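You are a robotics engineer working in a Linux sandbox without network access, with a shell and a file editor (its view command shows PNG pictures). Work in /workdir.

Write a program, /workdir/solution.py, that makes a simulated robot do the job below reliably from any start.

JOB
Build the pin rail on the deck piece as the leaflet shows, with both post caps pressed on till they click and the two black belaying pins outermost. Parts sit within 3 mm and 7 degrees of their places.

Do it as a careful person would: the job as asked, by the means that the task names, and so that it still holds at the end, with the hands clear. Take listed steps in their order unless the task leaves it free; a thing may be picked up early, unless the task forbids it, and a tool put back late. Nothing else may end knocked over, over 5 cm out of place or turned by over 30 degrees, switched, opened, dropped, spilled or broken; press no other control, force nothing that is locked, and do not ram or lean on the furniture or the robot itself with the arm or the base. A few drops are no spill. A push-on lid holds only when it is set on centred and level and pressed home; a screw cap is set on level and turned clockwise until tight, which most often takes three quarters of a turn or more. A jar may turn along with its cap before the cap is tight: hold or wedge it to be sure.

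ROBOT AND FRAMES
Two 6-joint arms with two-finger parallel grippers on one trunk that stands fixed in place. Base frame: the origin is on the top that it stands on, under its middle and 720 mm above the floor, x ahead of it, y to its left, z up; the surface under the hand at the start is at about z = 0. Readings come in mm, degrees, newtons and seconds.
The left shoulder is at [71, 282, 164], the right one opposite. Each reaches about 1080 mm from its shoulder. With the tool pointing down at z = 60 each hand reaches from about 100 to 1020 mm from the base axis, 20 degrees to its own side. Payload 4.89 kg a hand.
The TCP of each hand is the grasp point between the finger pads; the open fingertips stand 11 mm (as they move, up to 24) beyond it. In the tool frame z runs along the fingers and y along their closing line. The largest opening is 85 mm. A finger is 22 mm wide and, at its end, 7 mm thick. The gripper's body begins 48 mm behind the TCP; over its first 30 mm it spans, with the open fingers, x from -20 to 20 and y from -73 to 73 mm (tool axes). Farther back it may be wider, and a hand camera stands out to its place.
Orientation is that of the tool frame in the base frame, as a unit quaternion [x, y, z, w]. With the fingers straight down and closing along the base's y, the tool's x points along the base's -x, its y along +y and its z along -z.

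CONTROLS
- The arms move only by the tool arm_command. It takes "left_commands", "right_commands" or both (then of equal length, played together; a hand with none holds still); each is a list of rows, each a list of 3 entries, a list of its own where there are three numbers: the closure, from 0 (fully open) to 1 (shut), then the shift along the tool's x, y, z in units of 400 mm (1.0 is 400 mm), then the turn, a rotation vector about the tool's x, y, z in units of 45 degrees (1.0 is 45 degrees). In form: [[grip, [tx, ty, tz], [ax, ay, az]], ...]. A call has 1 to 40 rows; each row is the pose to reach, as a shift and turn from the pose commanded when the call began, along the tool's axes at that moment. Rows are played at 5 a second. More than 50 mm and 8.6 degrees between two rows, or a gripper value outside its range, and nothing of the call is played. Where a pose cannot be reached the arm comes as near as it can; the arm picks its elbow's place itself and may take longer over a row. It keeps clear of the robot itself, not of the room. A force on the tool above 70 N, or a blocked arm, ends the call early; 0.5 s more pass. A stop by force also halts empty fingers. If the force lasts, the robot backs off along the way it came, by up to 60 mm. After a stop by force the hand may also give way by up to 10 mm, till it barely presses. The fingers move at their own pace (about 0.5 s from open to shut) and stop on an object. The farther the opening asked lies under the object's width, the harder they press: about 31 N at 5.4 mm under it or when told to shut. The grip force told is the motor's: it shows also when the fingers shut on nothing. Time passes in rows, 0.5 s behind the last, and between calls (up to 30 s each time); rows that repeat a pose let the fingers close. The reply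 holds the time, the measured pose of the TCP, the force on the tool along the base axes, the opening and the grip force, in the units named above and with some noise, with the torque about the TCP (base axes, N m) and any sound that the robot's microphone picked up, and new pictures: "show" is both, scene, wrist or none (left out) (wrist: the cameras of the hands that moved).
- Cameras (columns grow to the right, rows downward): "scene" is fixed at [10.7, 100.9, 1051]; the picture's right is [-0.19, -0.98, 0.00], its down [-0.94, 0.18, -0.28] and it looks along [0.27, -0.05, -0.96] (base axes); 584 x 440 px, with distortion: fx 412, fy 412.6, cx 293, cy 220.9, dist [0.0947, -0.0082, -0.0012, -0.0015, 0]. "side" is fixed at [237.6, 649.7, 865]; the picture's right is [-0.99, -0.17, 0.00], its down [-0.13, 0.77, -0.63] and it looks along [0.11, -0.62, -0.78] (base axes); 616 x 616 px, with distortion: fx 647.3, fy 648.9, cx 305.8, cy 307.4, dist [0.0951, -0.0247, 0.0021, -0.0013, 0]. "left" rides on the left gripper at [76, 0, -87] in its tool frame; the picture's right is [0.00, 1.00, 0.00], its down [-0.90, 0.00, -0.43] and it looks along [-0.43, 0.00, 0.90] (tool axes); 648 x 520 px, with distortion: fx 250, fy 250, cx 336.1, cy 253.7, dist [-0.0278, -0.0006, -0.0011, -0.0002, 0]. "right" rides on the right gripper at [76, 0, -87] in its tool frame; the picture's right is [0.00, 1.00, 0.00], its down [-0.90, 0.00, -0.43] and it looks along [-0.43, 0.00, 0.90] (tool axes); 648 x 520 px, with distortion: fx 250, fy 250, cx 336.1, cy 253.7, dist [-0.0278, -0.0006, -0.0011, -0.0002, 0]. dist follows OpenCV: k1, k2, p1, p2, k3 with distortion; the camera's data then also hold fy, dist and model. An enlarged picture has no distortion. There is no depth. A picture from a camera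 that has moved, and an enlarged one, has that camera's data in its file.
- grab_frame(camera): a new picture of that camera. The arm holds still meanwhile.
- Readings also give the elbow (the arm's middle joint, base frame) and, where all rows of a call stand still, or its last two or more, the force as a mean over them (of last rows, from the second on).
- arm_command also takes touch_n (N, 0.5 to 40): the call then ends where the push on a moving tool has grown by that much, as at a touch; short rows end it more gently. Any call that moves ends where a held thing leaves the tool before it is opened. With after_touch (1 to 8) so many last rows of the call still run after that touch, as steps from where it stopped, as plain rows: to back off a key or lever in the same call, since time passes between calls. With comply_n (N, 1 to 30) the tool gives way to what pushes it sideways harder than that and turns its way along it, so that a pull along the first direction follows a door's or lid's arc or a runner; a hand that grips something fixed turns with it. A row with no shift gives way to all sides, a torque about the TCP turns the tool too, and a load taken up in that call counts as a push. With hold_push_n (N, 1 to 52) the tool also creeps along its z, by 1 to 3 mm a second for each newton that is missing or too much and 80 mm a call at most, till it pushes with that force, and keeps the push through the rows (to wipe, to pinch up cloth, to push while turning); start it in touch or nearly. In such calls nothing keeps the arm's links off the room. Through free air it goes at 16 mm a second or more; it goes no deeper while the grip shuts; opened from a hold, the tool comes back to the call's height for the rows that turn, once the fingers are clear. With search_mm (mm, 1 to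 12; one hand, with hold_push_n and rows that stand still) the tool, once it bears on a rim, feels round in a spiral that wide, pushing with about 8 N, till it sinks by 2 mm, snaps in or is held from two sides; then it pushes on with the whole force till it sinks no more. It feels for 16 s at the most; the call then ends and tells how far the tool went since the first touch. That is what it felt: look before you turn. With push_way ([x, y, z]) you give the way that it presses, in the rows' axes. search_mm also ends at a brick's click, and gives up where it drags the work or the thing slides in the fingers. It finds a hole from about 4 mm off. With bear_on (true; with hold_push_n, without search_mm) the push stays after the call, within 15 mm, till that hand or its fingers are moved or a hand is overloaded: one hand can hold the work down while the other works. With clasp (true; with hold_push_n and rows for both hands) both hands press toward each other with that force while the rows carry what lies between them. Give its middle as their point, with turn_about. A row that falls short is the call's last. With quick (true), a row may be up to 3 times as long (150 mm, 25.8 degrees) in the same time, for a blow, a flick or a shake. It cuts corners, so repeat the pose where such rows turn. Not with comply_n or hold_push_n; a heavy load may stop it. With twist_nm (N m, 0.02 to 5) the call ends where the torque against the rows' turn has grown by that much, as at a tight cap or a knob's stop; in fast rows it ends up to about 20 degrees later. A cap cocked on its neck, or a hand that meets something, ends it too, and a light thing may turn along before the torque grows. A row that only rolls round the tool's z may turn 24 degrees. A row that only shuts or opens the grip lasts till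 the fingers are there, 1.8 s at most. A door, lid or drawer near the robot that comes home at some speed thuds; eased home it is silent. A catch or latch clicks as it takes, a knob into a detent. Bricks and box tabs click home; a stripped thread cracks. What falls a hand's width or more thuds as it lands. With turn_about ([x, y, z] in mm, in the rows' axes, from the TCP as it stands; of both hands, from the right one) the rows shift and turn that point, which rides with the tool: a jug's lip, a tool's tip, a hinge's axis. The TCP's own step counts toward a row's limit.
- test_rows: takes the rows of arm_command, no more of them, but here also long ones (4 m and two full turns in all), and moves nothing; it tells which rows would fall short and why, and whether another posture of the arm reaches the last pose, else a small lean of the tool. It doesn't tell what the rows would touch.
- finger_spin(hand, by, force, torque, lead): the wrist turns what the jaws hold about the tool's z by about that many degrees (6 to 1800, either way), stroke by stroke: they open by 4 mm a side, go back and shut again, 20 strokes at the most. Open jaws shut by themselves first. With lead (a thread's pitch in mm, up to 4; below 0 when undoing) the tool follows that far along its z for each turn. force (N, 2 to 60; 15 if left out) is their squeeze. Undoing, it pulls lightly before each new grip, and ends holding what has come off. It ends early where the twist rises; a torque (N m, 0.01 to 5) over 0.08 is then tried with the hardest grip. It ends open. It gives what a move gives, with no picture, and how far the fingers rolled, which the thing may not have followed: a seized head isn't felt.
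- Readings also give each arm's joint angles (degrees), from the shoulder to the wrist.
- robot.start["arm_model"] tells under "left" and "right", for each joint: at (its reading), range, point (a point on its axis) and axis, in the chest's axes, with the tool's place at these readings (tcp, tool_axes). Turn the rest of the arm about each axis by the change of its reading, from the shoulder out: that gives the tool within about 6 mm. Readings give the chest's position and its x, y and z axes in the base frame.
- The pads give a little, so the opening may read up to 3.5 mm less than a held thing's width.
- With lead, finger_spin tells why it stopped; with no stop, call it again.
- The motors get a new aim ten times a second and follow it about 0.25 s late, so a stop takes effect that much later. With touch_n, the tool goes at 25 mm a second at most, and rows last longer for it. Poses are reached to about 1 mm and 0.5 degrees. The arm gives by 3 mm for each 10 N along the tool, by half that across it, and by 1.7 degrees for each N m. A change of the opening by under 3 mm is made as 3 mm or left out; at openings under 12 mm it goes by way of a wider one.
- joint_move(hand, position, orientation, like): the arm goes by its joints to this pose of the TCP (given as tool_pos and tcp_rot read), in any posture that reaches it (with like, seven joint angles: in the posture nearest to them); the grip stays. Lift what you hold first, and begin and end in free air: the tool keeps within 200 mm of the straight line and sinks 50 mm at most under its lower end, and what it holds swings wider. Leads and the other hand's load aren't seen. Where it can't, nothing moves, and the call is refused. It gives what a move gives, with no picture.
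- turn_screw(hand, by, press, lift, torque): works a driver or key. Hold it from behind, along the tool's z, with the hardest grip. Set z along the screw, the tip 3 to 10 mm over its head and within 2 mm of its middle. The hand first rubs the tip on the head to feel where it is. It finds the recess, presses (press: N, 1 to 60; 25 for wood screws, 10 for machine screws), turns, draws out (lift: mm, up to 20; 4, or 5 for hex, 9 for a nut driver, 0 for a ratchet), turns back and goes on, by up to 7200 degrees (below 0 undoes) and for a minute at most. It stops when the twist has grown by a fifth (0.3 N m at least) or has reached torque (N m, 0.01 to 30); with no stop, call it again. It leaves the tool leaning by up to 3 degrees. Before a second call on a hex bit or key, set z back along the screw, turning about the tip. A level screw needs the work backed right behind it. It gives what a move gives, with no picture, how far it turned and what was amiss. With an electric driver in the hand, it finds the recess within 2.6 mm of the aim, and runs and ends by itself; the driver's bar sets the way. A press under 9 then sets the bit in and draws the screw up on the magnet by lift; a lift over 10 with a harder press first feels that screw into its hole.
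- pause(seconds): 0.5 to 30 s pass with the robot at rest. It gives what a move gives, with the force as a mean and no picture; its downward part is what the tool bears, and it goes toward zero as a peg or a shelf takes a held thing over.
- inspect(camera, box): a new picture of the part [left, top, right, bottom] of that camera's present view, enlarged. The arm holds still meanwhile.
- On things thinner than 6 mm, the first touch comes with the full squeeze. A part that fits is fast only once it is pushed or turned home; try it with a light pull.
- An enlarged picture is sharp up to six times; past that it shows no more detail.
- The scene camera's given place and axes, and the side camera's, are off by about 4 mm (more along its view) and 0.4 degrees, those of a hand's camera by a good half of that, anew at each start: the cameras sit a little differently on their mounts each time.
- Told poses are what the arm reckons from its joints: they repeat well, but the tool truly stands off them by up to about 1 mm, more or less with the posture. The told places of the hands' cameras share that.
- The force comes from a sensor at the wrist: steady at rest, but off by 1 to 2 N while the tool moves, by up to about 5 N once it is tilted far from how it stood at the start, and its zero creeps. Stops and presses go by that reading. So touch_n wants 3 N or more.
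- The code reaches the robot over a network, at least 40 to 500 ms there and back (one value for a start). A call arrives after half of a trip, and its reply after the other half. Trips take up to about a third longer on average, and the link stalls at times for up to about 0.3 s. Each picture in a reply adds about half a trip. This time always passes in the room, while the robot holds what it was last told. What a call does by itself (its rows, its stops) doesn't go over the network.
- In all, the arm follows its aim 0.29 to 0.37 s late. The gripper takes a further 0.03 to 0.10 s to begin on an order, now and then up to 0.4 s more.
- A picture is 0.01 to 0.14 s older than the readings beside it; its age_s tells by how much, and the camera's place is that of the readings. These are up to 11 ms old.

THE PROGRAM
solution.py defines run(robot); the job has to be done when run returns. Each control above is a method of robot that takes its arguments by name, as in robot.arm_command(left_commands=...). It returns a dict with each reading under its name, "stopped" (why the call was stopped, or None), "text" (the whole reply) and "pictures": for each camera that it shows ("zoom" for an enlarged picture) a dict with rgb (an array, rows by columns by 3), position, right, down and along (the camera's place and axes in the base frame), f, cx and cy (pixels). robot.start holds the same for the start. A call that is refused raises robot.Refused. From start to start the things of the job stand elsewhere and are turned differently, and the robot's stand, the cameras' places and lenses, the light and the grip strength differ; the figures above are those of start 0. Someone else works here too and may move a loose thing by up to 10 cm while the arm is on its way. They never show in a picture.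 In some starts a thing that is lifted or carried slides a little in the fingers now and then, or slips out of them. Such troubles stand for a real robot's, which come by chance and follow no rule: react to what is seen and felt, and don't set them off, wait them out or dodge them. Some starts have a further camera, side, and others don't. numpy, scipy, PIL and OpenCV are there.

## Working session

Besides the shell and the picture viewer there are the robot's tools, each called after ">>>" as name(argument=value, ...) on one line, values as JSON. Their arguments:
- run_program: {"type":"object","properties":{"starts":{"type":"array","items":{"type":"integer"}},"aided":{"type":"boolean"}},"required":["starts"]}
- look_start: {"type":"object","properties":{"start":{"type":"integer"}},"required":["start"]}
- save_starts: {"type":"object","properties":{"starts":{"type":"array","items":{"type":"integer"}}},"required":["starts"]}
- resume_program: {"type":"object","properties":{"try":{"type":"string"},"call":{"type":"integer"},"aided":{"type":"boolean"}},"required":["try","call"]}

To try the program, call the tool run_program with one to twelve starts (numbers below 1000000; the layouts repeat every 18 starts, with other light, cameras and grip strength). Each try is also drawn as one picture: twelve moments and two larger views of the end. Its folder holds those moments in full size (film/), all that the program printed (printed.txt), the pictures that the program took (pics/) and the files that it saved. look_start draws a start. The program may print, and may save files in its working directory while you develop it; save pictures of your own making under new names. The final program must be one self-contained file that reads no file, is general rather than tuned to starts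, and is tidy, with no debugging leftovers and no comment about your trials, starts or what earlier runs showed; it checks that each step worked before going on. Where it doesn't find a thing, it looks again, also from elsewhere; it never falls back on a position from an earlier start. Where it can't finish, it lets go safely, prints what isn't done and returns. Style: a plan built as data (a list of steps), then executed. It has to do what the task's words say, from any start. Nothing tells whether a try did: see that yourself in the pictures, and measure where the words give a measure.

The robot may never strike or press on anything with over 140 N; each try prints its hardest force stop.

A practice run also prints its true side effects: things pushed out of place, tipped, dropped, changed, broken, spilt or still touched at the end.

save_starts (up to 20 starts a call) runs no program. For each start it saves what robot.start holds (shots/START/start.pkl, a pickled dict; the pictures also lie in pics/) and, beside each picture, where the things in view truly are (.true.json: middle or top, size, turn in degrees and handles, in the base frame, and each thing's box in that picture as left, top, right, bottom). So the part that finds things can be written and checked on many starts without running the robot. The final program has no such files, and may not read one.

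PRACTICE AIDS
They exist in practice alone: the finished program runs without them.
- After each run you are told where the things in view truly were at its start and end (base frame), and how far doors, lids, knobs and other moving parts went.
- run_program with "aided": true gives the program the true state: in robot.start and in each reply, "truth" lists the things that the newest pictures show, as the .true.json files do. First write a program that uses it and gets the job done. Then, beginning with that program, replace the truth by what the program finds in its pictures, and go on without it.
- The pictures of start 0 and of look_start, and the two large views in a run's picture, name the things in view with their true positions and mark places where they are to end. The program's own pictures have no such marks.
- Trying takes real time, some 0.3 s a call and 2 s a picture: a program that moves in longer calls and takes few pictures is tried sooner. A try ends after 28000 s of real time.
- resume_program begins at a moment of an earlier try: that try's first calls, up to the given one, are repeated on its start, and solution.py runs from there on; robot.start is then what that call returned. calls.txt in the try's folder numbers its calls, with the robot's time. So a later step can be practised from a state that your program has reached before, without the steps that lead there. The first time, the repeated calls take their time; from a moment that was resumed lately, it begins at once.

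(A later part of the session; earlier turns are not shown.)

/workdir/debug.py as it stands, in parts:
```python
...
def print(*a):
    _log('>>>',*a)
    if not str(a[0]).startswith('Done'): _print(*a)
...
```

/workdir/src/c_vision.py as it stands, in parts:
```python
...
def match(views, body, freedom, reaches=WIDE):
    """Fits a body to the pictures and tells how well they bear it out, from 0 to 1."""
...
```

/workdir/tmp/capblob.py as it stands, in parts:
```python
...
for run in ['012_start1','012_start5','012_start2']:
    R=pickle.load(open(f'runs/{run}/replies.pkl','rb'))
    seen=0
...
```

View /workdir/runs/013_start5/film.png

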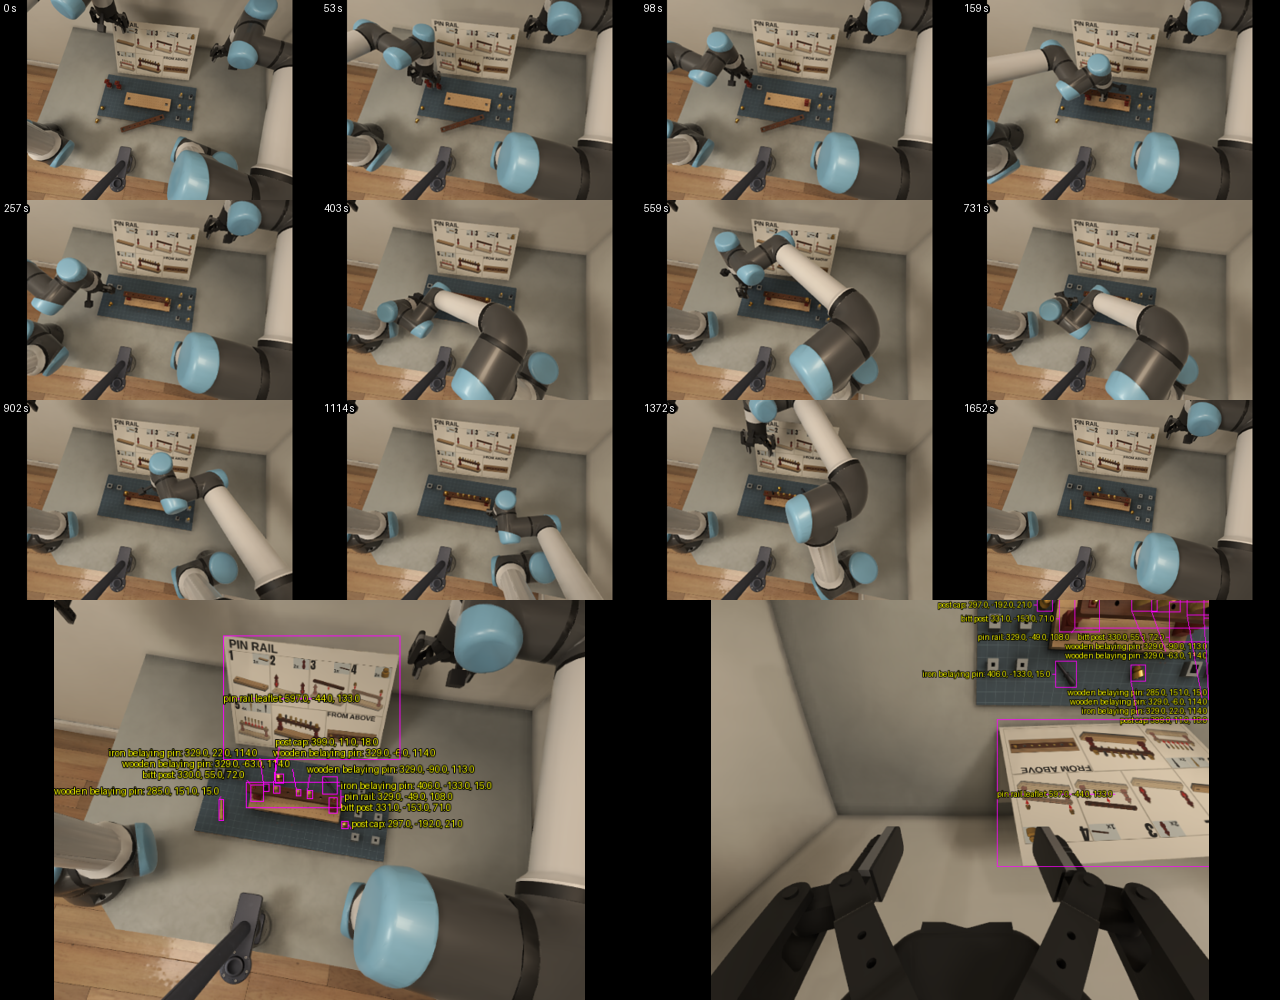

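```bash
cd /workdir && cat > lg.py <<'EOF'
"""lg.py run a b : log lines of calls a..b ; lg.py run moves : truth changes"""
import sys,re,pickle,numpy as np
run='runs/'+sys.argv[1]
if sys.argv[2]=='moves':
    R=pickle.load(open(run+'/replies.pkl','rb')); known=[]
    a,b=(int(sys.argv[3]),int(sys.argv[4])) if len(sys.argv)>3 else (1,1e9)
    for n,r in enumerate(R):
        if not isinstance(r,dict): continue
        for t in r.get('truth') or []:
            if 'centre' not in t: continue
            c=np.array(t['centre'])
            if not any(k==t['name'] and np.linalg.norm(c-p)<2.5 for k,p in known):
                known.append((t['name'],c))
                if a<=n<=b: print(n,round(r.get('clock',0)),t['name'],c,'yaw',t['yaw'],'tilt',t['tilt'])
else:
    a,b=int(sys.argv[2]),int(sys.argv[3]); k=0
    for l in open(run+'/log.txt'):
        m=re.match(r'\[(\d+) ',l)
        if m and a<=int(m[1])<=b and (len(sys.argv)<5 or re.search(sys.argv[4],l)):
            print(re.sub(r' +',' ',l.rstrip())[:210]); k+=1
            if k>120: break
EOF
python3 lg.py 013_start5 moves 545 700; python3 lg.py 013_start5 546 634
```

```text
553 1118 iron belaying pin [ 265. -225.   80.] yaw -90.0 tilt 0
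555 1125 iron belaying pin [331. -36. 204.] yaw -139.0 tilt 0
556 1128 iron belaying pin [330.  21. 164.] yaw -150.0 tilt 0
559 1132 iron belaying pin [331.  20. 147.] yaw -150.0 tilt 0
560 1138 iron belaying pin [331.  20. 117.] yaw -150.0 tilt 0
561 1140 iron belaying pin [331.  20. 113.] yaw -150.0 tilt 0
565 1148 iron belaying pin [327.  27. 165.] yaw -149.0 tilt 16
568 1152 iron belaying pin [327.  27. 171.] yaw -149.0 tilt 16
569 1158 iron belaying pin [ 258. -225.  193.] yaw -89.0 tilt 17
570 1161 iron belaying pin [ 258. -225.   86.] yaw -89.0 tilt 17
571 1163 iron belaying pin [ 258. -224.   75.] yaw -89.0 tilt 17
573 1171 iron belaying pin [ 257. -225.   46.] yaw -89.0 tilt 19
574 1173 iron belaying pin [ 255. -225.   39.] yaw -89.0 tilt 22
575 1175 iron belaying pin [ 256. -231.   37.] yaw -95.0 tilt 90
602 1220 iron belaying pin [ 256. -231.   76.] yaw -94.0 tilt 90
604 1228 iron belaying pin [ 346. -194.  172.] yaw -45.0 tilt 61
605 1234 iron belaying pin [330.  20. 221.] yaw -24.0 tilt 1
612 1243 iron belaying pin [328.  20. 148.] yaw -23.0 tilt 7
613 1247 iron belaying pin [327.  21. 136.] yaw -23.0 tilt 6
617 1255 wooden belaying pin [329. -36. 113.] yaw -29.0 tilt 1
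617 1255 iron belaying pin [327.  20. 131.] yaw -22.0 tilt 4
618 1257 iron belaying pin [327.  20. 128.] yaw -22.0 tilt 4
622 0 pin rail [326. -50. 107.] yaw -90.0 tilt 1
622 0 iron belaying pin [ 326. -119.  114.] yaw -45.0 tilt 4
622 0 wooden belaying pin [326. -92. 114.] yaw -23.0 tilt 4
622 0 wooden belaying pin [326. -64. 114.] yaw -46.0 tilt 5
622 0 wooden belaying pin [326. -36. 114.] yaw 165.0 tilt 3
622 0 wooden belaying pin [326.  -8. 115.] yaw -75.0 tilt 4
622 0 iron belaying pin [326.  20. 113.] yaw -75.0 tilt 2
622 0 post cap [325.  54. 127.] yaw -106.0 tilt 3
622 0 post cap [ 326. -154.  127.] yaw -32.0 tilt 3
624 1267 bitt post [ 333. -154.   71.] yaw -90.0 tilt 1
624 1267 bitt post [332.  54.  71.] yaw -90.0 tilt 0
624 1267 pin rail [333. -49. 107.] yaw -90.0 tilt 1
624 1267 iron belaying pin [ 333. -122.  113.] yaw 15.0 tilt 3
624 1267 wooden belaying pin [333. -91. 114.] yaw 14.0 tilt 2
624 1267 wooden belaying pin [333. -63. 115.] yaw -105.0 tilt 3
624 1267 post cap [333.  54. 127.] yaw -107.0 tilt 0
625 0 pin rail [336. -50. 107.] yaw -90.0 tilt 2
625 0 iron belaying pin [ 336. -120.  113.] yaw 45.0 tilt 4
625 0 wooden belaying pin [336. -92. 113.] yaw -15.0 tilt 4
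625 0 wooden belaying pin [336. -64. 115.] yaw -104.0 tilt 0
625 0 wooden belaying pin [336. -36. 113.] yaw -104.0 tilt 2
625 0 wooden belaying pin [336.  -8. 114.] yaw -76.0 tilt 4
625 0 iron belaying pin [336.  20. 113.] yaw -75.0 tilt 5
625 0 post cap [336.  54. 127.] yaw -106.0 tilt 2
625 0 post cap [ 336. -154.  127.] yaw -31.0 tilt 2
631 0 wooden belaying pin [329. -36. 118.] yaw -165.0 tilt 4
635 0 wooden belaying pin [333. -36. 113.] yaw 4.0 tilt 2
639 1294 wooden belaying pin [329.  -8. 115.] yaw -105.0 tilt 3
639 1294 iron belaying pin [329.  21. 115.] yaw -141.0 tilt 1
642 1299 wooden belaying pin [325. -32. 112.] yaw -50.0 tilt 2
646 0 wooden belaying pin [333. -92. 118.] yaw 126.0 tilt 3
647 0 wooden belaying pin [335. -92. 116.] yaw 142.0 tilt 4
648 1308 iron belaying pin [ 406. -133.   15.] yaw -45.0 tilt 89
653 0 wooden belaying pin [332. -10. 113.] yaw 165.0 tilt 3
662 0 wooden belaying pin [333.  -7. 115.] yaw 73.0 tilt 3
663 0 bitt post [335.  54.  72.] yaw -90.0 tilt 4
663 0 post cap [339.  53. 127.] yaw -107.0 tilt 4
671 0 post cap [ 331. -151.  128.] yaw -10.0 tilt 2
680 1360 post cap [ 328. -154.  129.] yaw 6.0 tilt 1
682 0 post cap [378.  62.  67.] yaw 22.0 tilt 38
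683 1366 post cap [399.  11.  18.] yaw 78.0 tilt 106
684 0 wooden belaying pin [329. -95. 114.] yaw 75.0 tilt 1
684 0 wooden belaying pin [329. -66. 114.] yaw -134.0 tilt 2
684 0 wooden belaying pin [332. -39. 114.] yaw 105.0 tilt 4
684 0 wooden belaying pin [329. -11. 114.] yaw -165.0 tilt 3
684 0 iron belaying pin [330.  17. 114.] yaw -135.0 tilt 3
684 0 post cap [ 329. -157.  128.] yaw 4.0 tilt 2
700 0 wooden belaying pin [325. -95. 112.] yaw 70.0 tilt 1
[546 1101s] GRIP set a black pin in hole 6 0.1s right tool [ 264.3 -224.6 70.5] z[-0. -0. -1.] x[-1. 0. 0.] grip [-0. 0. 61.3] z[ 0. 0. -1.] x[-1. 0. -0.] 12 32
[547 1107s] cmd right 17 [263.9, -223.9, 130.1] F [0.2, -0.1, -0.4] gap 32.0
[548 1107s] track black pin q 0.93 fill 0.50 [ 265.5 -224.9 39.5] err [ 0.5 0.1 -0.5] inhand [ -1.54 -0.65 120.83] [ -0.12 -0.1 -57.3 ]
[549 1109s] cmd right 2 [266.1, -224.6, 125.6] F [-0.4, -0.1, 0.2] gap 32.0
[550 1113s] cmd right 11 {'touch_n': 5} [265.9, -224.6, 76.5] F [-0.5, -0.2, 0.4] gap 32.0
[551 1114s] cmd right 4 {'touch_n': 4} [265.0, -224.8, 70.2] F [-1.0, 0.2, 0.4] gap 32.0
[552 1116s] cmd right 3 [265.1, -224.9, 70.4] F [-0.6, 0.3, 0.9] gap 11.5
[553 1118s] cmd right 6 [265.1, -225.0, 110.5] F [-0.3, -0.2, -0.5] gap 11.5
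[555 1125s] cmd right 26 [331.0, -36.1, 234.7] F [0.3, 0.6, -0.9] gap 11.5
[556 1128s] cmd right 8 [330.3, 21.2, 194.7] F [-0.2, -0.1, -0.2] gap 11.5
[557 1129s] cmd right 2 [330.3, 21.2, 194.9] F [-0.4, -0.2, -0.1] gap 11.5
[558 1129s] track black pin q 0.87 fill 0.61 [330.2 20.8 165.1] err [ 0.2 -0.2 1.1] inhand [ 0.07 -0.39 60.18] [ 0.27 0.44 -57.29]
[558 1129s] deck q 1.00 [ 0.6 -0.07 0.51] [-0.02 0.26 -0.01] now [330.26 -49.6 ] -0.15
[558 1129s] misfit insert black pin [ 1.22 52.17] q 0.87
[559 1132s] cmd right 4 [331.2, 20.1, 178.1] F [-0.3, -0.6, -0.1] gap 11.5
[560 1138s] cmd right 26 {'touch_n': 5} [331.2, 19.8, 147.2] F [-0.6, 0.0, -0.4] gap 11.5
[561 1140s] cmd right 5 {'touch_n': 5} [331.4, 20.0, 143.3] F [-1.4, -0.1, 1.1] gap 11.5 stopped in row 5 (right hand): the force on the tool changed by as muc
[561 1140s] misfit lower black pin [0.24 0.67] q 0.87
[562 1140s] track black pin q 0.89 fill 0.81 [334.9 13.2 113.9] err [ 3.9 -6.8 0.9] inhand [-16.15 -0.79 58.74] [ 16.13 0.74 -54.97]
[562 1140s] misfit insert black pin [16.56 2.08] q 0.94
[563 1144s] cmd right 11 [331.1, 20.0, 192.9] F [0.0, -0.6, -0.6] gap 11.5
[565 1148s] cmd right 13 [331.1, 19.3, 195.1] F [-0.6, 0.9, -0.3] gap 11.5
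[566 1150s] cmd right 2 [331.0, 19.3, 195.1] F [-0.6, 1.0, -0.3] gap 11.5
[567 1150s] track black pin q 0.47 fill 0.72 [331.1 20. 164.4] err [ 4.1 -7. -1.6] inhand [-16.39 -0.41 58.7 ] [ 16.51 0.41 -54.86]
[567 1150s] >>> Trouble with 'set a black pin in hole 6': the black pin is not to be made out in the fingers
[568 1152s] cmd right 2 [331.2, 19.3, 200.1] F [-0.7, 1.4, -0.7] gap 11.5
[569 1158s] cmd right 26 [267.1, -224.8, 222.0] F [0.9, 0.6, -0.8] gap 11.5
[570 1161s] cmd right 9 [267.1, -224.5, 115.5] F [0.6, 0.8, -0.9] gap 11.5
[571 1163s] cmd right 3 [266.6, -224.6, 104.8] F [0.6, -0.3, -0.7] gap 11.5
[572 1164s] cmd right 3 [266.8, -224.7, 105.7] F [0.0, 0.6, -0.8] gap 11.5
[573 1171s] cmd right 26 {'touch_n': 5} [266.6, -225.0, 75.1] F [0.1, 0.8, -0.4] gap 11.5
[574 1173s] cmd right 6 {'touch_n': 5} [266.2, -224.7, 68.1] F [-1.1, 0.4, 1.0] gap 11.5
[574 1173s] misfit lower black pin [ 0.83 -1.85] q 0.52
[575 1175s] cmd right 3 [266.5, -224.7, 68.1] F [0.2, 0.1, -0.4] gap 20.8
[576 1177s] cmd right 6 [266.6, -225.4, 118.0] F [0.5, 0.3, -0.8] gap 20.8
[578 1181s] cmd right 12 [280.6, -224.4, 211.3] F [-0.8, -0.4, -0.7] gap 84.8
[581 1185s] cmd right 10 [359.0, -194.8, 181.7] F [1.1, -0.3, -0.8] gap 84.8
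[582 1185s] locate black pin [ 265. -225. 38.] 0.7s [ 258.9 -231.2 26. ] [ 232.4 -228.9 11.2] z[ 0.87 -0.07 0.49] x[ 0.48 0.31 -0.82] q 0.67 fill 0.48 err [ 2.9 -0.2 -11. ]
[584 1185s] GRIP set a black pin in hole 6 0.2s right tool [ 292.6 -235.9 50.7] z[-0.72 0.15 -0.68] x[-0.69 -0.28 0.67] grip [-5.4 0. 72.1] z[ 0.26 0. -0.97] x[-0.97 0. -0.26] 12 32
[585 1191s] cmd right 14 [294.1, -254.1, 107.8] F [1.4, 1.8, -1.7] gap 31.5
[586 1191s] track black pin q 0.53 fill 0.57 [ 257.4 -227.5 26.2] err [ 1.4 3.5 -10.8] inhand [-31.15 6.89 115.3 ] [-10.65 -7.14 -55.84]
[586 1191s] >>> Trouble with 'set a black pin in hole 6': the black pin is not to be seen where it was
[587 1194s] cmd right 5 [294.1, -254.1, 153.0] F [1.1, 2.2, -2.0] gap 31.5
[589 1199s] cmd right 17 [268.5, -215.8, 200.6] F [-1.1, 0.4, 0.3] gap 84.8
[592 1204s] cmd right 15 [320.8, -183.6, 182.8] F [0.6, -0.1, -0.1] gap 84.8
[593 1204s] locate black pin [ 257. -227. 26.] 0.7s [ 256. -231. 36.3] [ 225.6 -228.3 36.6] z[ 1. -0.09 -0.01] x[ 0. 0.15 -0.99] q 0.97 fill 0.61 err [ 0. -0. -0.7]
[595 1204s] GRIP set a black pin in hole 6 0.2s right tool [ 287.7 -236.5 54.4] z[-0.49 0.17 -0.85] x[-0.86 0. 0.5 ] grip [-18.1 0. 62.4] z[ 0.87 0. -0.5 ] x[-0.5 0. -0.87] 12 32
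[596 1210s] cmd right 13 [286.4, -245.2, 114.0] F [0.0, 1.6, -0.7] gap 31.5
[597 1210s] track black pin q 0.98 fill 0.59 [ 256.2 -230.8 36.8] err [ 0.2 0.2 -0.2] inhand [13.75 -0.32 98.39] [-49.59 0.35 -28.69]
[598 1212s] cmd right 2 [287.1, -244.2, 108.7] F [0.4, 1.1, -0.8] gap 31.5
[599 1215s] cmd right 11 {'touch_n': 5} [287.9, -237.3, 60.4] F [0.5, 1.3, -1.0] gap 31.5
[600 1217s] cmd right 4 {'touch_n': 4} [287.7, -236.3, 54.6] F [0.9, 1.4, -0.1] gap 31.5
[601 1218s] cmd right 3 [287.7, -236.2, 54.7] F [0.6, 1.2, -0.5] gap 11.5
[602 1220s] cmd right 5 [287.6, -236.4, 94.3] F [1.0, 1.2, -1.2] gap 11.5
[604 1228s] cmd right 26 [364.1, -183.9, 203.3] F [0.6, -0.9, -0.4] gap 11.5
[605 1234s] cmd right 26 [311.5, 20.1, 253.3] F [-2.8, -2.0, -0.6] gap 11.5
[606 1236s] cmd right 5 [312.0, 20.3, 196.2] F [-2.4, -1.9, -0.5] gap 11.5
[607 1237s] cmd right 2 [312.0, 20.4, 196.5] F [-2.5, -1.8, -0.6] gap 11.5
[608 1237s] track black pin q 0.96 fill 0.72 [334.6 20.1 164.2] err [3.6 0.1 0.2] inhand [44.13 0.3 49.07] [-51.14 -0.36 -25.84]
[608 1237s] deck q 1.00 [ 0.21 -0.15 0.62] [0. 0.01 0.02] now [330.5 -49.74] -0.13
[608 1237s] misfit insert black pin [ 5.5 51.19] q 0.96
[610 1240s] cmd right 4 [307.0, 20.4, 195.4] F [-3.0, -2.2, -1.1] gap 11.5
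[611 1240s] track black pin q 1.00 fill 0.70 [331.4 20.4 165.2] err [3.4 0.4 1.2] inhand [44.73 0.29 47.46] [-52.48 -0.36 -22.98]
[611 1240s] deck q 0.96 [ 0.1 -0.02 0.88] [0.01 0. 0.03] now [330.63 -49.75] -0.1
[611 1240s] misfit insert black pin [ 2.06 51.93] q 1.00
[612 1243s] cmd right 5 [305.8, 20.6, 177.7] F [-2.9, -2.0, -0.6] gap 11.5
[613 1247s] cmd right 17 {'touch_n': 5} [305.4, 21.2, 165.5] F [-2.8, -1.6, -0.9] gap 11.5 stopped in row 15 (right hand): the force on the tool changed by as mu
[613 1247s] misfit lower black pin [ 0.75 22.59] q 1.00
[614 1249s] cmd right 8 {'touch_n': 5} [306.0, 21.5, 164.7] F [-2.7, -1.2, -0.2] gap 11.5 stopped in row 6 (right hand): the force on the tool changed by as muc
[614 1249s] misfit lower black pin [ 1.3 21.93] q 1.00
[615 1251s] cmd right 8 {'touch_n': 5} [306.0, 20.4, 164.2] F [-2.7, -2.6, 0.7] gap 11.5 stopped in row 5 (right hand): the force on the tool changed by as muc
[615 1251s] misfit lower black pin [ 0.65 21.36] q 1.00
[616 1253s] cmd right 7 {'touch_n': 5} [306.7, 19.7, 163.6] F [-2.7, -1.4, -0.8] gap 11.5 stopped in row 5 (right hand): the force on the tool changed by as muc
[616 1253s] misfit lower black pin [ 1.53 20.8 ] q 1.00
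[617 1255s] cmd right 7 {'touch_n': 5} [306.3, 19.9, 161.3] F [-2.8, -0.9, -1.5] gap 11.5 stopped in row 7 (right hand): the force on the tool changed by as muc
[617 1255s] misfit lower black pin [ 1.09 18.5 ] q 1.00
[618 1257s] cmd right 5 {'touch_n': 5} [306.4, 20.3, 157.8] F [-3.0, -1.1, -1.2] gap 11.5
[618 1257s] misfit lower black pin [ 1.12 15. ] q 1.00
[619 1257s] track black pin q 0.94 fill 0.71 [330.7 20.1 129.2] err [3.7 0.1 1.2] inhand [45.86 -0.1 44.13] [-53.6 -0.07 -20.24]
[619 1257s] misfit insert black pin [ 1.81 15.95] q 0.94
[620 1260s] cmd right 3 [306.4, 20.3, 157.7] F [-3.2, -1.5, -0.9] gap 21.2
[621 1262s] cmd right 6 [305.8, 20.2, 208.3] F [-2.6, -1.6, -1.1] gap 21.2
[622 1262s] deck q 0.93 [0.24 0.69 0.27] [ 0.02 -0.02 -0.02] now [330.87 -49.03] -0.12
[622 1262s] misfit shows_seated black pin [ 2.43 -0. ] q 0.77
[622 1262s] >>> Done: set a black pin in hole 6
[624 1267s] cmd right 16 [345.2, -48.5, 281.7] F [-0.5, -0.2, -0.1] gap 85.2
[625 1267s] deck q 0.68 [ 1.8 -0.42 1.5 ] [-0.04 0.35 0.14] now [332.2 -49.48] 0.01
[625 1267s] misfit shows_seated post [ 1.33 -1.86] q 1.00
[625 1267s] deck q 0.75 [ 0.8 -0.06 1.07] [-0.2 0.53 0.05] now [332.75 -49.66] 0.06
[625 1267s] misfit shows_seated post [ 0.86 -0.36] q 0.98
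[625 1267s] deck q 0.73 [0.91 0.04 1.36] [-0.12 0.45 0.04] now [333.09 -49.77] 0.11
[625 1267s] misfit shows_seated rail [0.4 0.26] q 0.74
[625 1267s] deck q 0.73 [ 1.05 -0.05 1.44] [-0.01 0.56 0.04] now [333.17 -49.84] 0.15
[625 1267s] misfit shows_seated cap [ 0.97 -0.33] q 0.87
[625 1267s] deck q 0.73 [1.05 0.28 1.12] [-0.18 0.67 -0.01] now [333.14 -49.85] 0.14
[625 1267s] misfit shows_seated cap [0.07 0.11] q 0.87
[625 1267s] deck q 0.73 [1. 0.03 1.44] [-0.03 0.57 0.02] now [333.19 -49.87] 0.16
[625 1267s] misfit shows_seated cap [ 0.95 -0.26] q 0.87
[625 1267s] deck q 0.74 [1.06 0.33 1.08] [-0.19 0.66 -0.02] now [333.15 -49.85] 0.13
[625 1267s] misfit shows_seated cap [0.07 0.07] q 0.87
[625 1267s] deck q 0.74 [0.8 0.08 1.44] [-0.07 0.53 0. ] now [333.23 -49.87] 0.14
[625 1267s] misfit shows_seated black pin [1.85 0.86] q 0.80
[625 1267s] deck q 0.74 [0.74 0.08 1.4 ] [-0.07 0.48 0.02] now [333.32 -49.88] 0.16
[625 1267s] misfit shows_seated wooden pin [0.94 1.77] q 0.97
[625 1267s] deck q 0.75 [0.69 0.16 1.38] [-0.11 0.48 -0. ] now [333.36 -49.87] 0.15
[625 1267s] misfit shows_seated wooden pin [0.64 3.12] q 0.98
[627 1272s] cmd right 6 [349.0, -63.7, 286.0] F [0.2, -0.3, -0.3] gap 85.2
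[628 1272s] deck q 0.96 [-0.47 -0.08 0.87] [ 0.04 0.11 -0.09] now [332.76 -49.9 ] 0.06
[628 1272s] misfit shows_seated wooden pin [1.85 1.61] q 1.00
[628 1272s] deck q 0.74 [1.02 0.19 1.35] [-0.13 0.58 0.04] now [333. -49.88] 0.1
[628 1272s] misfit shows_seated wooden pin [0.7 1.49] q 1.00
[628 1272s] deck q 0.74 [0.9 0.26 1.25] [-0.18 0.57 0. ] now [333.12 -49.86] 0.1
[628 1272s] misfit shows_seated wooden pin [0.36 2.75] q 0.98
[630 1276s] cmd right 7 [349.2, -7.2, 286.6] F [-0.3, 0.2, 0.2] gap 85.2
[631 1276s] deck q 0.78 [-2.07 0.03 -1.57] [-0.02 -0.97 -0.06] now [332.33 -49.85] 0.05
[631 1276s] misfit shows_seated wooden pin [1.15 2.91] q 0.94
[633 1283s] cmd right 23 [396.1, -10.3, 274.7] F [0.2, 1.9, -0.7] gap 85.2
[634 1283s] deck q 0.43 [0. 0. 0.] [-0. 0. -0.] now [332.33 -49.85] 0.05
[634 1283s] misfit shows_seated wooden pin [0.52 1.57] q 0.12
[634 1283s] >>> Trouble with 'set a wooden pin in hole 5': the wooden pin has left its seat
[634 1283s] deck q 0.71 [1.25 0.29 1.2 ] [-0.21 0.65 0.01] now [332.72 -49.84] 0.06
```

```bash
cd /workdir
cat > tmp/rattle.py <<'EOF'
import pickle,glob,numpy as np,sys
for run in sorted(glob.glob('/workdir/runs/'+sys.argv[1]+'*')):
    try: R=pickle.load(open(run+'/replies.pkl','rb'))
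    except Exception: continue
    last={}; ev=[]
    for n,r in enumerate(R):
        if not isinstance(r,dict): continue
        for t in r.get('truth') or []:
            if 'belaying' in t['name'] and 'centre' in t and abs(t['centre'][2]-113)<3 and t['tilt']<8:
                k=round((t['centre'][1])/14)
                if k in last and abs((t['yaw']-last[k]+180)%360-180)>5: ev.append((n,k,last[k],t['yaw']))
                last[k]=t['yaw']
    print(run[-12:],len(ev),ev[:6])
EOF
python3 tmp/rattle.py 01[23]; for s in 0 6; do echo == $s; grep -E ">>>|GRIP|TRANSFER|locate|test" runs/013_start$s/log.txt | sed 's/  */ /g' | cut -c1-180 | head -24; done
```

```text
s/012_start0 0 []
s/012_start1 0 []
s/012_start2 0 []
s/012_start3 0 []
s/012_start4 0 []
s/012_start5 0 []
s/013_start0 0 []
s/013_start1 0 []
/013_start14 0 []
s/013_start3 0 []
s/013_start4 0 []
s/013_start5 555 [(620, -9, -150.0, -45.0), (620, -6, -150.0, -135.0), (620, -5, -30.0, -75.0), (620, -2, -30.0, -45.0), (620, 0, -30.0, -15.0), (620, 1, -150.0, -45.0)]
s/013_start6 0 []
s/013_start7 0 []
== 0
[18 23s] locate rail [198. 219. 20.] 2.3s [199.9 226.1 13.6] [199.9 226.1 13.6] z[ 0.26 0.96 -0. ] x[-0.55 0.15 0.82] q 0.98 fill 0.97 err [0.9 0.1 0.6]
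[24 32s] locate cap [452. 243. 20.] 0.6s [450.5 243.3 19.7] [450.4 243.3 7.5] z[0. 0. 1.] x[ 1. -0.05 -0. ] q 0.89 fill 0.90 err [ 0.5 0.3 -1.3]
[30 39s] locate cap [311. 268. 20.] 0.7s [312.8 272.1 10.5] [312.8 272.2 -1.7] z[-0. -0.01 1. ] x[ 1. -0.03 0. ] q 0.89 fill 0.93 err [-0.2 0.1 -1.5]
[32 39s] GRIP set the right post 0.2s left tool [390.7 175.3 89. ] z[ 0. 0. -1.] x[-1. -0. -0.] grip [-0. 0. 80.1] z[ 0. 0. -1.] x[-1. 0. -0.] 22 34
[50 69s] >>> Done: set the right post
[52 69s] GRIP set the left post 0.1s left tool [390.9 230.3 89. ] z[ 0. 0. -1.] x[-1. 0. -0.] grip [-0. 0. 80.1] z[ 0. 0. -1.] x[-1. 0. -0.] 22 42
[71 100s] >>> Done: set the left post
[71 100s] GRIP lay the rail 0.6s None
[71 100s] TRANSFER lay the rail 2.6s None
[71 100s] >>> Trouble with 'lay the rail': the rail lies where no hand can take it
[78 112s] locate rail [200. 226. 13.] 2.5s [199.5 226.1 13.4] [199.5 226.1 13.4] z[0.26 0.97 0. ] x[-0.54 0.15 0.83] q 0.98 fill 0.97 err [0.5 0.1 0.4]
[78 112s] GRIP lay the rail 0.6s None
[78 112s] TRANSFER lay the rail 2.1s None
[78 112s] >>> Trouble with 'lay the rail': the rail lies where no hand can take it
[85 124s] locate rail [199. 226. 13.] 2.6s [199.3 226.2 13.5] [199.3 226.2 13.5] z[-0.26 -0.97 -0. ] x[ 0.54 -0.15 -0.83] q 0.97 fill 0.98 err [0.3 0.2 0.5]
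[85 124s] GRIP lay the rail 0.5s None
[85 124s] TRANSFER lay the rail 2.1s None
[85 124s] >>> Trouble with 'lay the rail': the rail lies where no hand can take it
[92 137s] locate rail [199. 226. 13.] 2.6s [199.7 226.1 13.4] [199.7 226.1 13.4] z[ 0.26 0.97 -0. ] x[-0.54 0.15 0.83] q 0.97 fill 0.97 err [0.7 0.1 0.4]
[92 137s] GRIP lay the rail 0.5s None
[92 137s] TRANSFER lay the rail 2.0s None
[92 137s] >>> Trouble with 'lay the rail': the rail lies where no hand can take it
[99 149s] locate rail [200. 226. 13.] 2.4s [199.4 226.3 13.4] [199.4 226.3 13.4] z[ 0.26 0.97 -0. ] x[-0.54 0.15 0.83] q 0.97 fill 0.97 err [0.4 0.3 0.4]
[99 149s] GRIP lay the rail 0.5s None
== 6
[18 33s] locate rail [ 281. -266. 20.] 0.2s None
[24 45s] locate cap [342. 251. 20.] 0.7s [343.3 252.2 19.5] [343.3 252.3 7.3] z[ 0. -0.01 1. ] x[ 1. 0.01 -0. ] q 0.89 fill 0.95 err [-0.7 -0.8 -1.5]
[30 56s] locate cap [474. 251. 20.] 0.6s [485. 253.8 7.5] [472.9 255.2 7.2] z[ 0.99 -0.11 0.03] x[ 0.02 -0.07 -1. ] q 0.93 fill 0.79 err [ 0. -1.2 -2.5]
[49 91s] locate rail [ 304. -266. 20.] 0.3s None
[57 106s] test left hand would fall short: row 4, 5 (row 4: the arm would meet the other arm; short by 22.0 mm and 0.0 degrees; no clear posture reaches the last pose from here; it
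[69 130s] locate rail [ 292. -272. 20.] 0.3s None
[75 144s] locate rail [ 263. -264. 20.] 0.2s None
[87 169s] locate rail [ 281. -265. 20.] 0.2s None
[106 205s] locate rail [ 304. -266. 20.] 0.3s None
[114 221s] test left hand would fall short: row 4, 5 (row 4: the arm would meet the other arm; short by 21.0 mm and 0.0 degrees; no clear posture reaches the last pose from here; i
[126 244s] locate rail [ 292. -272. 20.] 0.2s None
[132 258s] locate rail [ 262. -264. 20.] 0.2s None
[134 258s] GRIP set the right post 0.1s left tool [388.7 174.6 88.9] z[ 0. 0. -1.] x[-1. -0. -0.] grip [-0. 0. 80.1] z[ 0. 0. -1.] x[-1. 0. -0.] 22 34
[153 301s] >>> Done: set the right post
[165 323s] locate rail [ 281. -266. 20.] 0.2s None
[185 359s] test left hand would fall short: row 4, 5 (row 4: the arm would meet the other arm; short by 22.0 mm and 0.0 degrees; no clear posture reaches the last pose from here; i
[197 381s] locate rail [ 292. -272. 20.] 3.0s [ 304.9 -268.4 12.5] [ 304.9 -268.4 12.5] z[ 1. -0. -0.] x[-0. 0.53 -0.85] q 1.00 fill 0.96 err [-1.1 -0.4 -0.5]
[199 381s] GRIP set the left post 0.1s left tool [388.6 229.4 88.9] z[ 0. 0. -1.] x[-1. -0. -0.] grip [-0. 0. 80.1] z[ 0. 0. -1.] x[-1. 0. -0.] 22 42
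[218 423s] >>> Done: set the left post
[220 430s] test right hand would fall short: row 5, 6 (row 5: the arm would meet the robot's body; short by 28.0 mm and 0.0 degrees; no clear posture reaches the last pose from her
[221 430s] test right hand would fall short: row 10, 11, 12 (row 10: the arm would meet the robot's body; short by 7.0 mm and 82.0 degrees; another posture of the arm reaches the l
[221 430s] GRIP lay the rail 1.4s None
[222 430s] test right hand would fall short: row 5, 6 (row 5: the arm would meet the robot's body; short by 28.0 mm and 0.0 degrees; no clear posture reaches the last pose from her
[223 430s] test right hand would fall short: row 10, 11, 12 (row 10: the arm would meet the robot's body; short by 7.0 mm and 82.0 degrees; another posture of the arm reaches the l
```

```bash
cd /workdir && for s in 1 3; do echo == $s; grep -E ">>> Tr|TRANSFER|locate" runs/013_start$s/log.txt | sed 's/  */ /g' | cut -c1-200 | head -14; done; python3 lg.py 013_start4 moves 1 130 | grep -v "tilt 0" | head -30; python3 lg.py 013_start7 moves 30 60 | head
```

```text
== 1
[18 29s] locate rail [243. -34. 20.] 3.1s [243.3 -49.9 16.5] [243.3 -49.9 16.5] z[-0. 1. -0.] x[ 0. -0. -1.] q 0.98 fill 0.86 err [0.3 0.1 0.5]
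[24 43s] locate cap [430. 176. 20.] 0.7s [432.5 176. 20.1] [432.5 175.9 7.9] z[-0. 0.01 1. ] x[ 1. -0.02 0. ] q 0.86 fill 0.94 err [ 0.5 0. -0.9]
[30 53s] locate cap [256. 125. 20.] 0.7s [256.4 125.2 19.8] [256.4 125.3 7.6] z[-0. -0.01 1. ] x[1. 0.04 0. ] q 0.86 fill 0.96 err [ 0.4 0.2 -1.2]
[115 216s] >>> Trouble with 'set the left cap': the cap is not to be seen where it was
[122 225s] locate cap [258. 120. 21.] 0.6s [250.3 55. 19.7] [250.1 54.9 7.5] z[0.01 0.01 1. ] x[ 1. -0.01 -0.01] q 0.90 fill 0.97 err [ 1.3 -0. -1.3]
[282 529s] >>> Trouble with 'set a black pin in hole 6': the left hand finds no free way
[309 578s] >>> Trouble with 'set a black pin in hole 6': the left hand finds no free way
[351 647s] >>> Trouble with 'set a black pin in hole 6': the left hand finds no free way
[354 650s] >>> Trouble with 'set a black pin in hole 6': the left hand finds no free way
[357 653s] >>> Trouble with 'set a black pin in hole 6': the left hand finds no free way
[371 678s] >>> Trouble with 'set a black pin in hole 6': the left hand finds no free way
[397 731s] >>> Trouble with 'set a black pin in hole 6': the left hand finds no free way
[424 784s] >>> Trouble with 'set a black pin in hole 6': the left hand finds no free way
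[452 840s] >>> Trouble with 'set a black pin in hole 6': the left hand finds no free way
== 3
[18 28s] locate rail [140. 88. 20.] 2.9s [140.7 90.3 16.4] [140.7 90.3 16.4] z[0.03 1. 0. ] x[-0.01 -0. 1. ] q 1.00 fill 0.90 err [-0.3 0.3 0.4]
[24 40s] locate cap [247. 270. 20.] 0.6s [251.4 274.6 10.3] [251.4 274.7 -1.9] z[ 0. -0.01 1. ] x[ 1. -0.02 -0. ] q 0.92 fill 0.97 err [ 0.4 0.6 -1.7]
[30 49s] locate cap [223. 189. 20.] 0.7s [225.2 190.1 19.1] [225.2 190.2 6.9] z[ 0. -0.01 1. ] x[ 1. 0.01 -0. ] q 0.85 fill 0.97 err [ 0.2 0.1 -1.9]
[81 146s] >>> Trouble with 'lay the rail': the rail slipped out of the fingers
[88 158s] locate rail [141. 90. 40.] 2.7s [140.4 90.4 16.5] [140.4 90.4 16.5] z[0.04 1. 0. ] x[ 0.01 -0. -1. ] q 0.99 fill 0.88 err [-0.6 0.4 0.5]
[218 416s] >>> Trouble with 'set a wooden pin in hole 2': the hand has no room to seat the wooden pin as it is held
[239 462s] locate wooden pin [ 294. -176. 40.] 0.8s [ 309.1 -176.9 25.5] [ 283.4 -171.8 41.1] z[ 0.84 -0.17 -0.51] x[-0.51 0.09 -0.86] q 0.77 fill 0.89 err [-0.9 1.1 -4.5]
[339 629s] TRANSFER set a wooden pin in hole 5 1.8s None
[339 629s] >>> Trouble with 'set a wooden pin in hole 5': the wooden pin lies where no hand can take it
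[347 647s] locate wooden pin [ 309. -177. 26.] 0.7s [ 310.4 -177.5 30.3] [ 286.8 -173.2 49.1] z[ 0.78 -0.14 -0.62] x[-0.61 0.09 -0.79] q 0.99 fill 0.99 err [0.4 0.5 0.3]
[349 647s] TRANSFER set a wooden pin in hole 5 1.3s left tool [ 332. -181. 38.9] z[ 0.12 -0.03 -0.99] x[-0.98 0.17 -0.12] grip [-20. 0. 42.6] z[0.71 0. 0.71] x[ 0.71 0. -0.71] 12 19 to [159.9 182.8 15
[370 704s] locate wooden pin [185. 200. 15.] 0.7s [186.1 200.4 13.7] [160.9 183.2 13. ] z[0.83 0.56 0.02] x[ 0.05 -0.03 -1. ] q 0.98 fill 0.98 err [ 0.1 0.4 -0.3]
65 96 bitt post [ 330. -104.   71.] yaw -90.0 tilt 1
80 116 bitt post [306. 168.  20.] yaw 166.0 tilt 90
96 140 bitt post [306. 168.  60.] yaw -52.0 tilt 90
98 146 bitt post [318. 141.  78.] yaw 168.0 tilt 42
99 152 bitt post [328. 103. 105.] yaw -180.0 tilt 3
119 179 pin rail [202.  37.  55.] yaw 120.0 tilt 6
121 186 pin rail [251.  17. 136.] yaw -180.0 tilt 4
122 192 pin rail [319.   1. 147.] yaw -102.0 tilt 1
35 54 cutter hull leaflet [ 623.  320. -187.] yaw -90.0 tilt 0
39 63 bitt post [390. 275. 100.] yaw -89.0 tilt 0
41 66 bitt post [476. 200.  29.] yaw 82.0 tilt 123
42 68 bitt post [498. 230.  11.] yaw -172.0 tilt 90
57 93 bitt post [390. 330. 100.] yaw -90.0 tilt 0
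59 99 bitt post [330.  -4. 114.] yaw -90.0 tilt 0
60 101 bitt post [330.  -4. 107.] yaw -90.0 tilt 0
```

```bash
cd /workdir && python3 lg.py 013_start7 38 42; echo; python3 lg.py 013_start4 38 46; python3 lg.py 013_start4 76 104 'cmd|track|misfit|GRIP|locate'| cut -c1-170; echo; python3 lg.py 013_start1 262 284 | cut -c1-170
```

```text
[38 61s] cmd left 3 [389.6, 274.0, 88.2] F [0.0, 0.3, 1.0] gap 21.7
[39 63s] cmd left 6 [389.6, 274.1, 128.3] F [0.3, -0.1, -0.2] gap 21.7
[41 66s] cmd left 24 [387.7, 143.1, 157.0] F [0.1, -0.1, 0.3] gap 0.0 stopped in row 12 (left hand): the held thing left the tool; the comma
[41 66s] >>> Trouble with 'set the right post': the post slipped out of the fingers
[42 68s] cmd left 5 [387.4, 143.1, 200.1] F [0.0, 0.1, -0.3] gap 0.0

[38 50s] cmd left 3 [390.6, 175.1, 88.9] F [0.0, 0.4, 0.6] gap 21.6
[39 52s] cmd left 5 [390.1, 175.1, 128.9] F [-0.1, -0.6, -0.1] gap 21.6
[41 55s] cmd left 24 [386.8, 38.2, 159.2] F [0.5, 0.1, -0.4] gap 0.0 stopped in row 12 (left hand): the held thing left the tool; the comma
[41 55s] >>> Trouble with 'set the right post': the post slipped out of the fingers
[42 56s] cmd left 5 [386.5, 38.1, 199.9] F [0.2, 0.1, 0.4] gap 0.0
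[44 59s] cmd left 7 [401.8, 37.9, 214.8] F [0.0, -0.5, 0.3] gap 85.2
[76 110s] cmd left 4 {'touch_n': 4} [390.7, 229.8, 88.7] F [0.0, 0.9, 0.8] gap 42.4
[77 112s] cmd left 3 [390.7, 229.7, 88.9] F [-0.3, 0.5, 0.9] gap 21.6
[78 114s] cmd left 6 [390.0, 229.9, 128.4] F [-0.1, -0.8, -0.6] gap 21.6
[80 116s] cmd left 14 [357.4, 147.3, 150.5] F [-0.3, 0.1, 0.4] gap 0.0 stopped in row 9 (left hand): the held thing left the tool; the comman
[81 118s] cmd left 5 [357.2, 147.2, 195.8] F [-0.4, -0.4, 0.5] gap 0.0
[83 120s] cmd left 7 [372.0, 147.0, 215.2] F [0.3, 0.0, 0.2] gap 85.2
[86 124s] cmd left 10 [450.6, 117.6, 185.0] F [0.7, 0.9, 0.7] gap 85.2
[87 124s] locate post [357. 147. 40.] 2.2s [306.3 167.7 19. ] [353. 188.5 19.3] z[-0.91 -0.41 -0.01] x[ 0. 0.01 -1. ] q 0.93 fill 1.00 err [-0.7 -0.3 -1. ]
[89 124s] GRIP set the left post 0.1s left tool [271.2 151.9 34.8] z[ 0.65 0.29 -0.7 ] x[-0.64 -0.28 -0.71] grip [-14.5 0. 89.5] z[ 0.71 -0. -0.71] x[ 0.71 -0. 0.71] 22 3
[90 131s] cmd left 21 [270.9, 151.6, 95.1] F [-0.4, -1.3, 0.6] gap 34.1
[91 131s] track post q 1.00 fill 0.99 [306.4 167.7 19.6] err [-0.6 -0.3 -0.4] inhand [-10.81 -0.1 117.04] [ 40.44 0.05 -40.59]
[92 133s] cmd left 2 [271.0, 151.4, 90.1] F [-0.4, -1.0, 1.1] gap 34.1
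[93 136s] cmd left 11 {'touch_n': 5} [271.5, 152.1, 40.8] F [-0.5, -0.7, 1.0] gap 34.1
[94 137s] cmd left 4 {'touch_n': 4} [271.8, 152.1, 34.8] F [-0.7, -1.0, 1.0] gap 34.1
[95 138s] cmd left 3 [271.7, 152.1, 35.0] F [-0.6, -0.5, 2.1] gap 22.0
[96 140s] cmd left 5 [271.5, 152.4, 74.7] F [-0.6, -1.3, 1.0] gap 22.0
[98 146s] cmd left 26 [307.6, 125.4, 115.5] F [0.5, 0.1, 0.0] gap 22.0
[99 152s] cmd left 23 [344.2, 103.5, 143.7] F [2.3, 0.0, 0.2] gap 22.0
[100 153s] cmd left 2 [344.2, 103.5, 143.9] F [2.3, 0.2, 0.5] gap 22.0
[101 153s] track post q 0.92 fill 0.89 [328.2 103.3 104.4] err [ 0.2 0.3 -1.6] inhand [-50.54 0.24 77.09] [ 38.44 -0.16 -42.49]
[101 153s] misfit insert post [ 5.3 33.24] q 0.92
[103 155s] cmd left 4 [344.5, 103.9, 146.2] F [1.6, 0.1, -0.1] gap 22.0
[104 155s] track post q 0.94 fill 0.89 [330.7 103.9 105.8] err [ 0.7 -0.1 -1.2] inhand [-50.62 0.25 77.22] [ 38.41 -0.17 -42.51]
[104 155s] misfit insert post [ 0.23 34.29] q 0.94

[262 494s] cmd left 26 [341.6, -50.0, 230.7] F [0.2, -0.5, -0.6] gap 11.6
[263 497s] cmd left 7 [330.8, -9.2, 195.6] F [0.3, -0.2, 0.6] gap 11.6
[264 498s] cmd left 2 [330.8, -9.2, 195.7] F [0.7, -0.1, 0.6] gap 11.6
[265 498s] track wooden pin q 1.00 fill 0.99 [330.3 -9.7 167.2] err [-0.7 -0.7 1.2] inhand [ 0.3 0.41 58.81] [ 0.47 -0.46 -57.29]
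[265 498s] deck q 0.99 [ 0.1 -0.15 0.91] [0.18 0.3 0.04] now [330.69 -50.87] 0.01
[265 498s] misfit insert wooden pin [ 0.96 53.8 ] q 1.00
[266 500s] cmd left 4 [331.3, -8.5, 177.1] F [0.6, -0.1, 0.2] gap 11.6
[267 506s] cmd left 26 {'touch_n': 5} [331.4, -8.1, 147.0] F [-0.4, 0.0, 0.0] gap 11.6
[268 508s] cmd left 5 {'touch_n': 5} [331.9, -8.6, 142.2] F [-0.4, 0.3, 0.8] gap 11.6 stopped in row 5 (left hand): the force on the tool changed by as much
[268 508s] misfit lower wooden pin [0.68 0.47] q 1.00
[269 508s] track wooden pin q 0.95 fill 0.98 [331.3 -8.7 113.7] err [ 0.3 -0.7 0.7] inhand [ 0.14 0.47 59.08] [ 0.36 -0.53 -57.29]
[269 508s] misfit insert wooden pin [0.72 0.26] q 0.95
[270 511s] cmd left 3 [331.9, -8.6, 142.2] F [-0.1, 0.0, 0.4] gap 20.9
[271 513s] cmd left 6 [331.5, -8.0, 192.2] F [0.3, -0.4, -1.1] gap 20.9
[272 513s] deck q 0.99 [0.31 0.06 0.87] [0.1 0.31 0. ] now [330.57 -50.68] 0.01
[272 513s] misfit shows_seated wooden pin [0.29 0.97] q 1.00
[272 513s] >>> Done: set a wooden pin in hole 5
[274 513s] GRIP set a black pin in hole 6 0.1s left tool [ 395.5 -279.9 70.4] z[-0. -0. -1.] x[-1. -0. 0.] grip [-0. 0. 61.3] z[ 0. 0. -1.] x[-1. 0. -0.] 12 32
[275 519s] cmd left 17 [395.8, -280.3, 130.6] F [0.0, 0.2, 0.3] gap 31.6
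[276 519s] track black pin q 0.91 fill 0.47 [ 395.6 -280. 39.5] err [ 0.6 0. -0.5] inhand [ -0.24 -0.1 121.66] [ 0.16 -0.1 -57.3 ]
[277 520s] cmd left 2 [395.9, -280.1, 125.6] F [0.5, 1.0, 0.5] gap 31.6
[278 524s] cmd left 11 {'touch_n': 5} [395.7, -280.2, 75.9] F [0.3, 0.0, 0.2] gap 31.6
[279 525s] cmd left 4 {'touch_n': 4} [395.7, -280.2, 70.5] F [0.0, -0.1, 0.4] gap 31.6
[280 527s] cmd left 3 [395.6, -280.1, 70.5] F [0.1, -0.3, 0.5] gap 11.6
[281 529s] cmd left 6 [395.6, -280.2, 110.6] F [0.7, 0.0, -0.2] gap 11.6
[282 529s] >>> Trouble with 'set a black pin in hole 6': the left hand finds no free way
[283 532s] cmd left 5 [395.6, -280.1, 155.5] F [0.7, -0.8, -0.4] gap 11.6
[284 535s] cmd left 8 [395.7, -280.4, 115.3] F [0.3, -0.2, -0.2] gap 11.6
```

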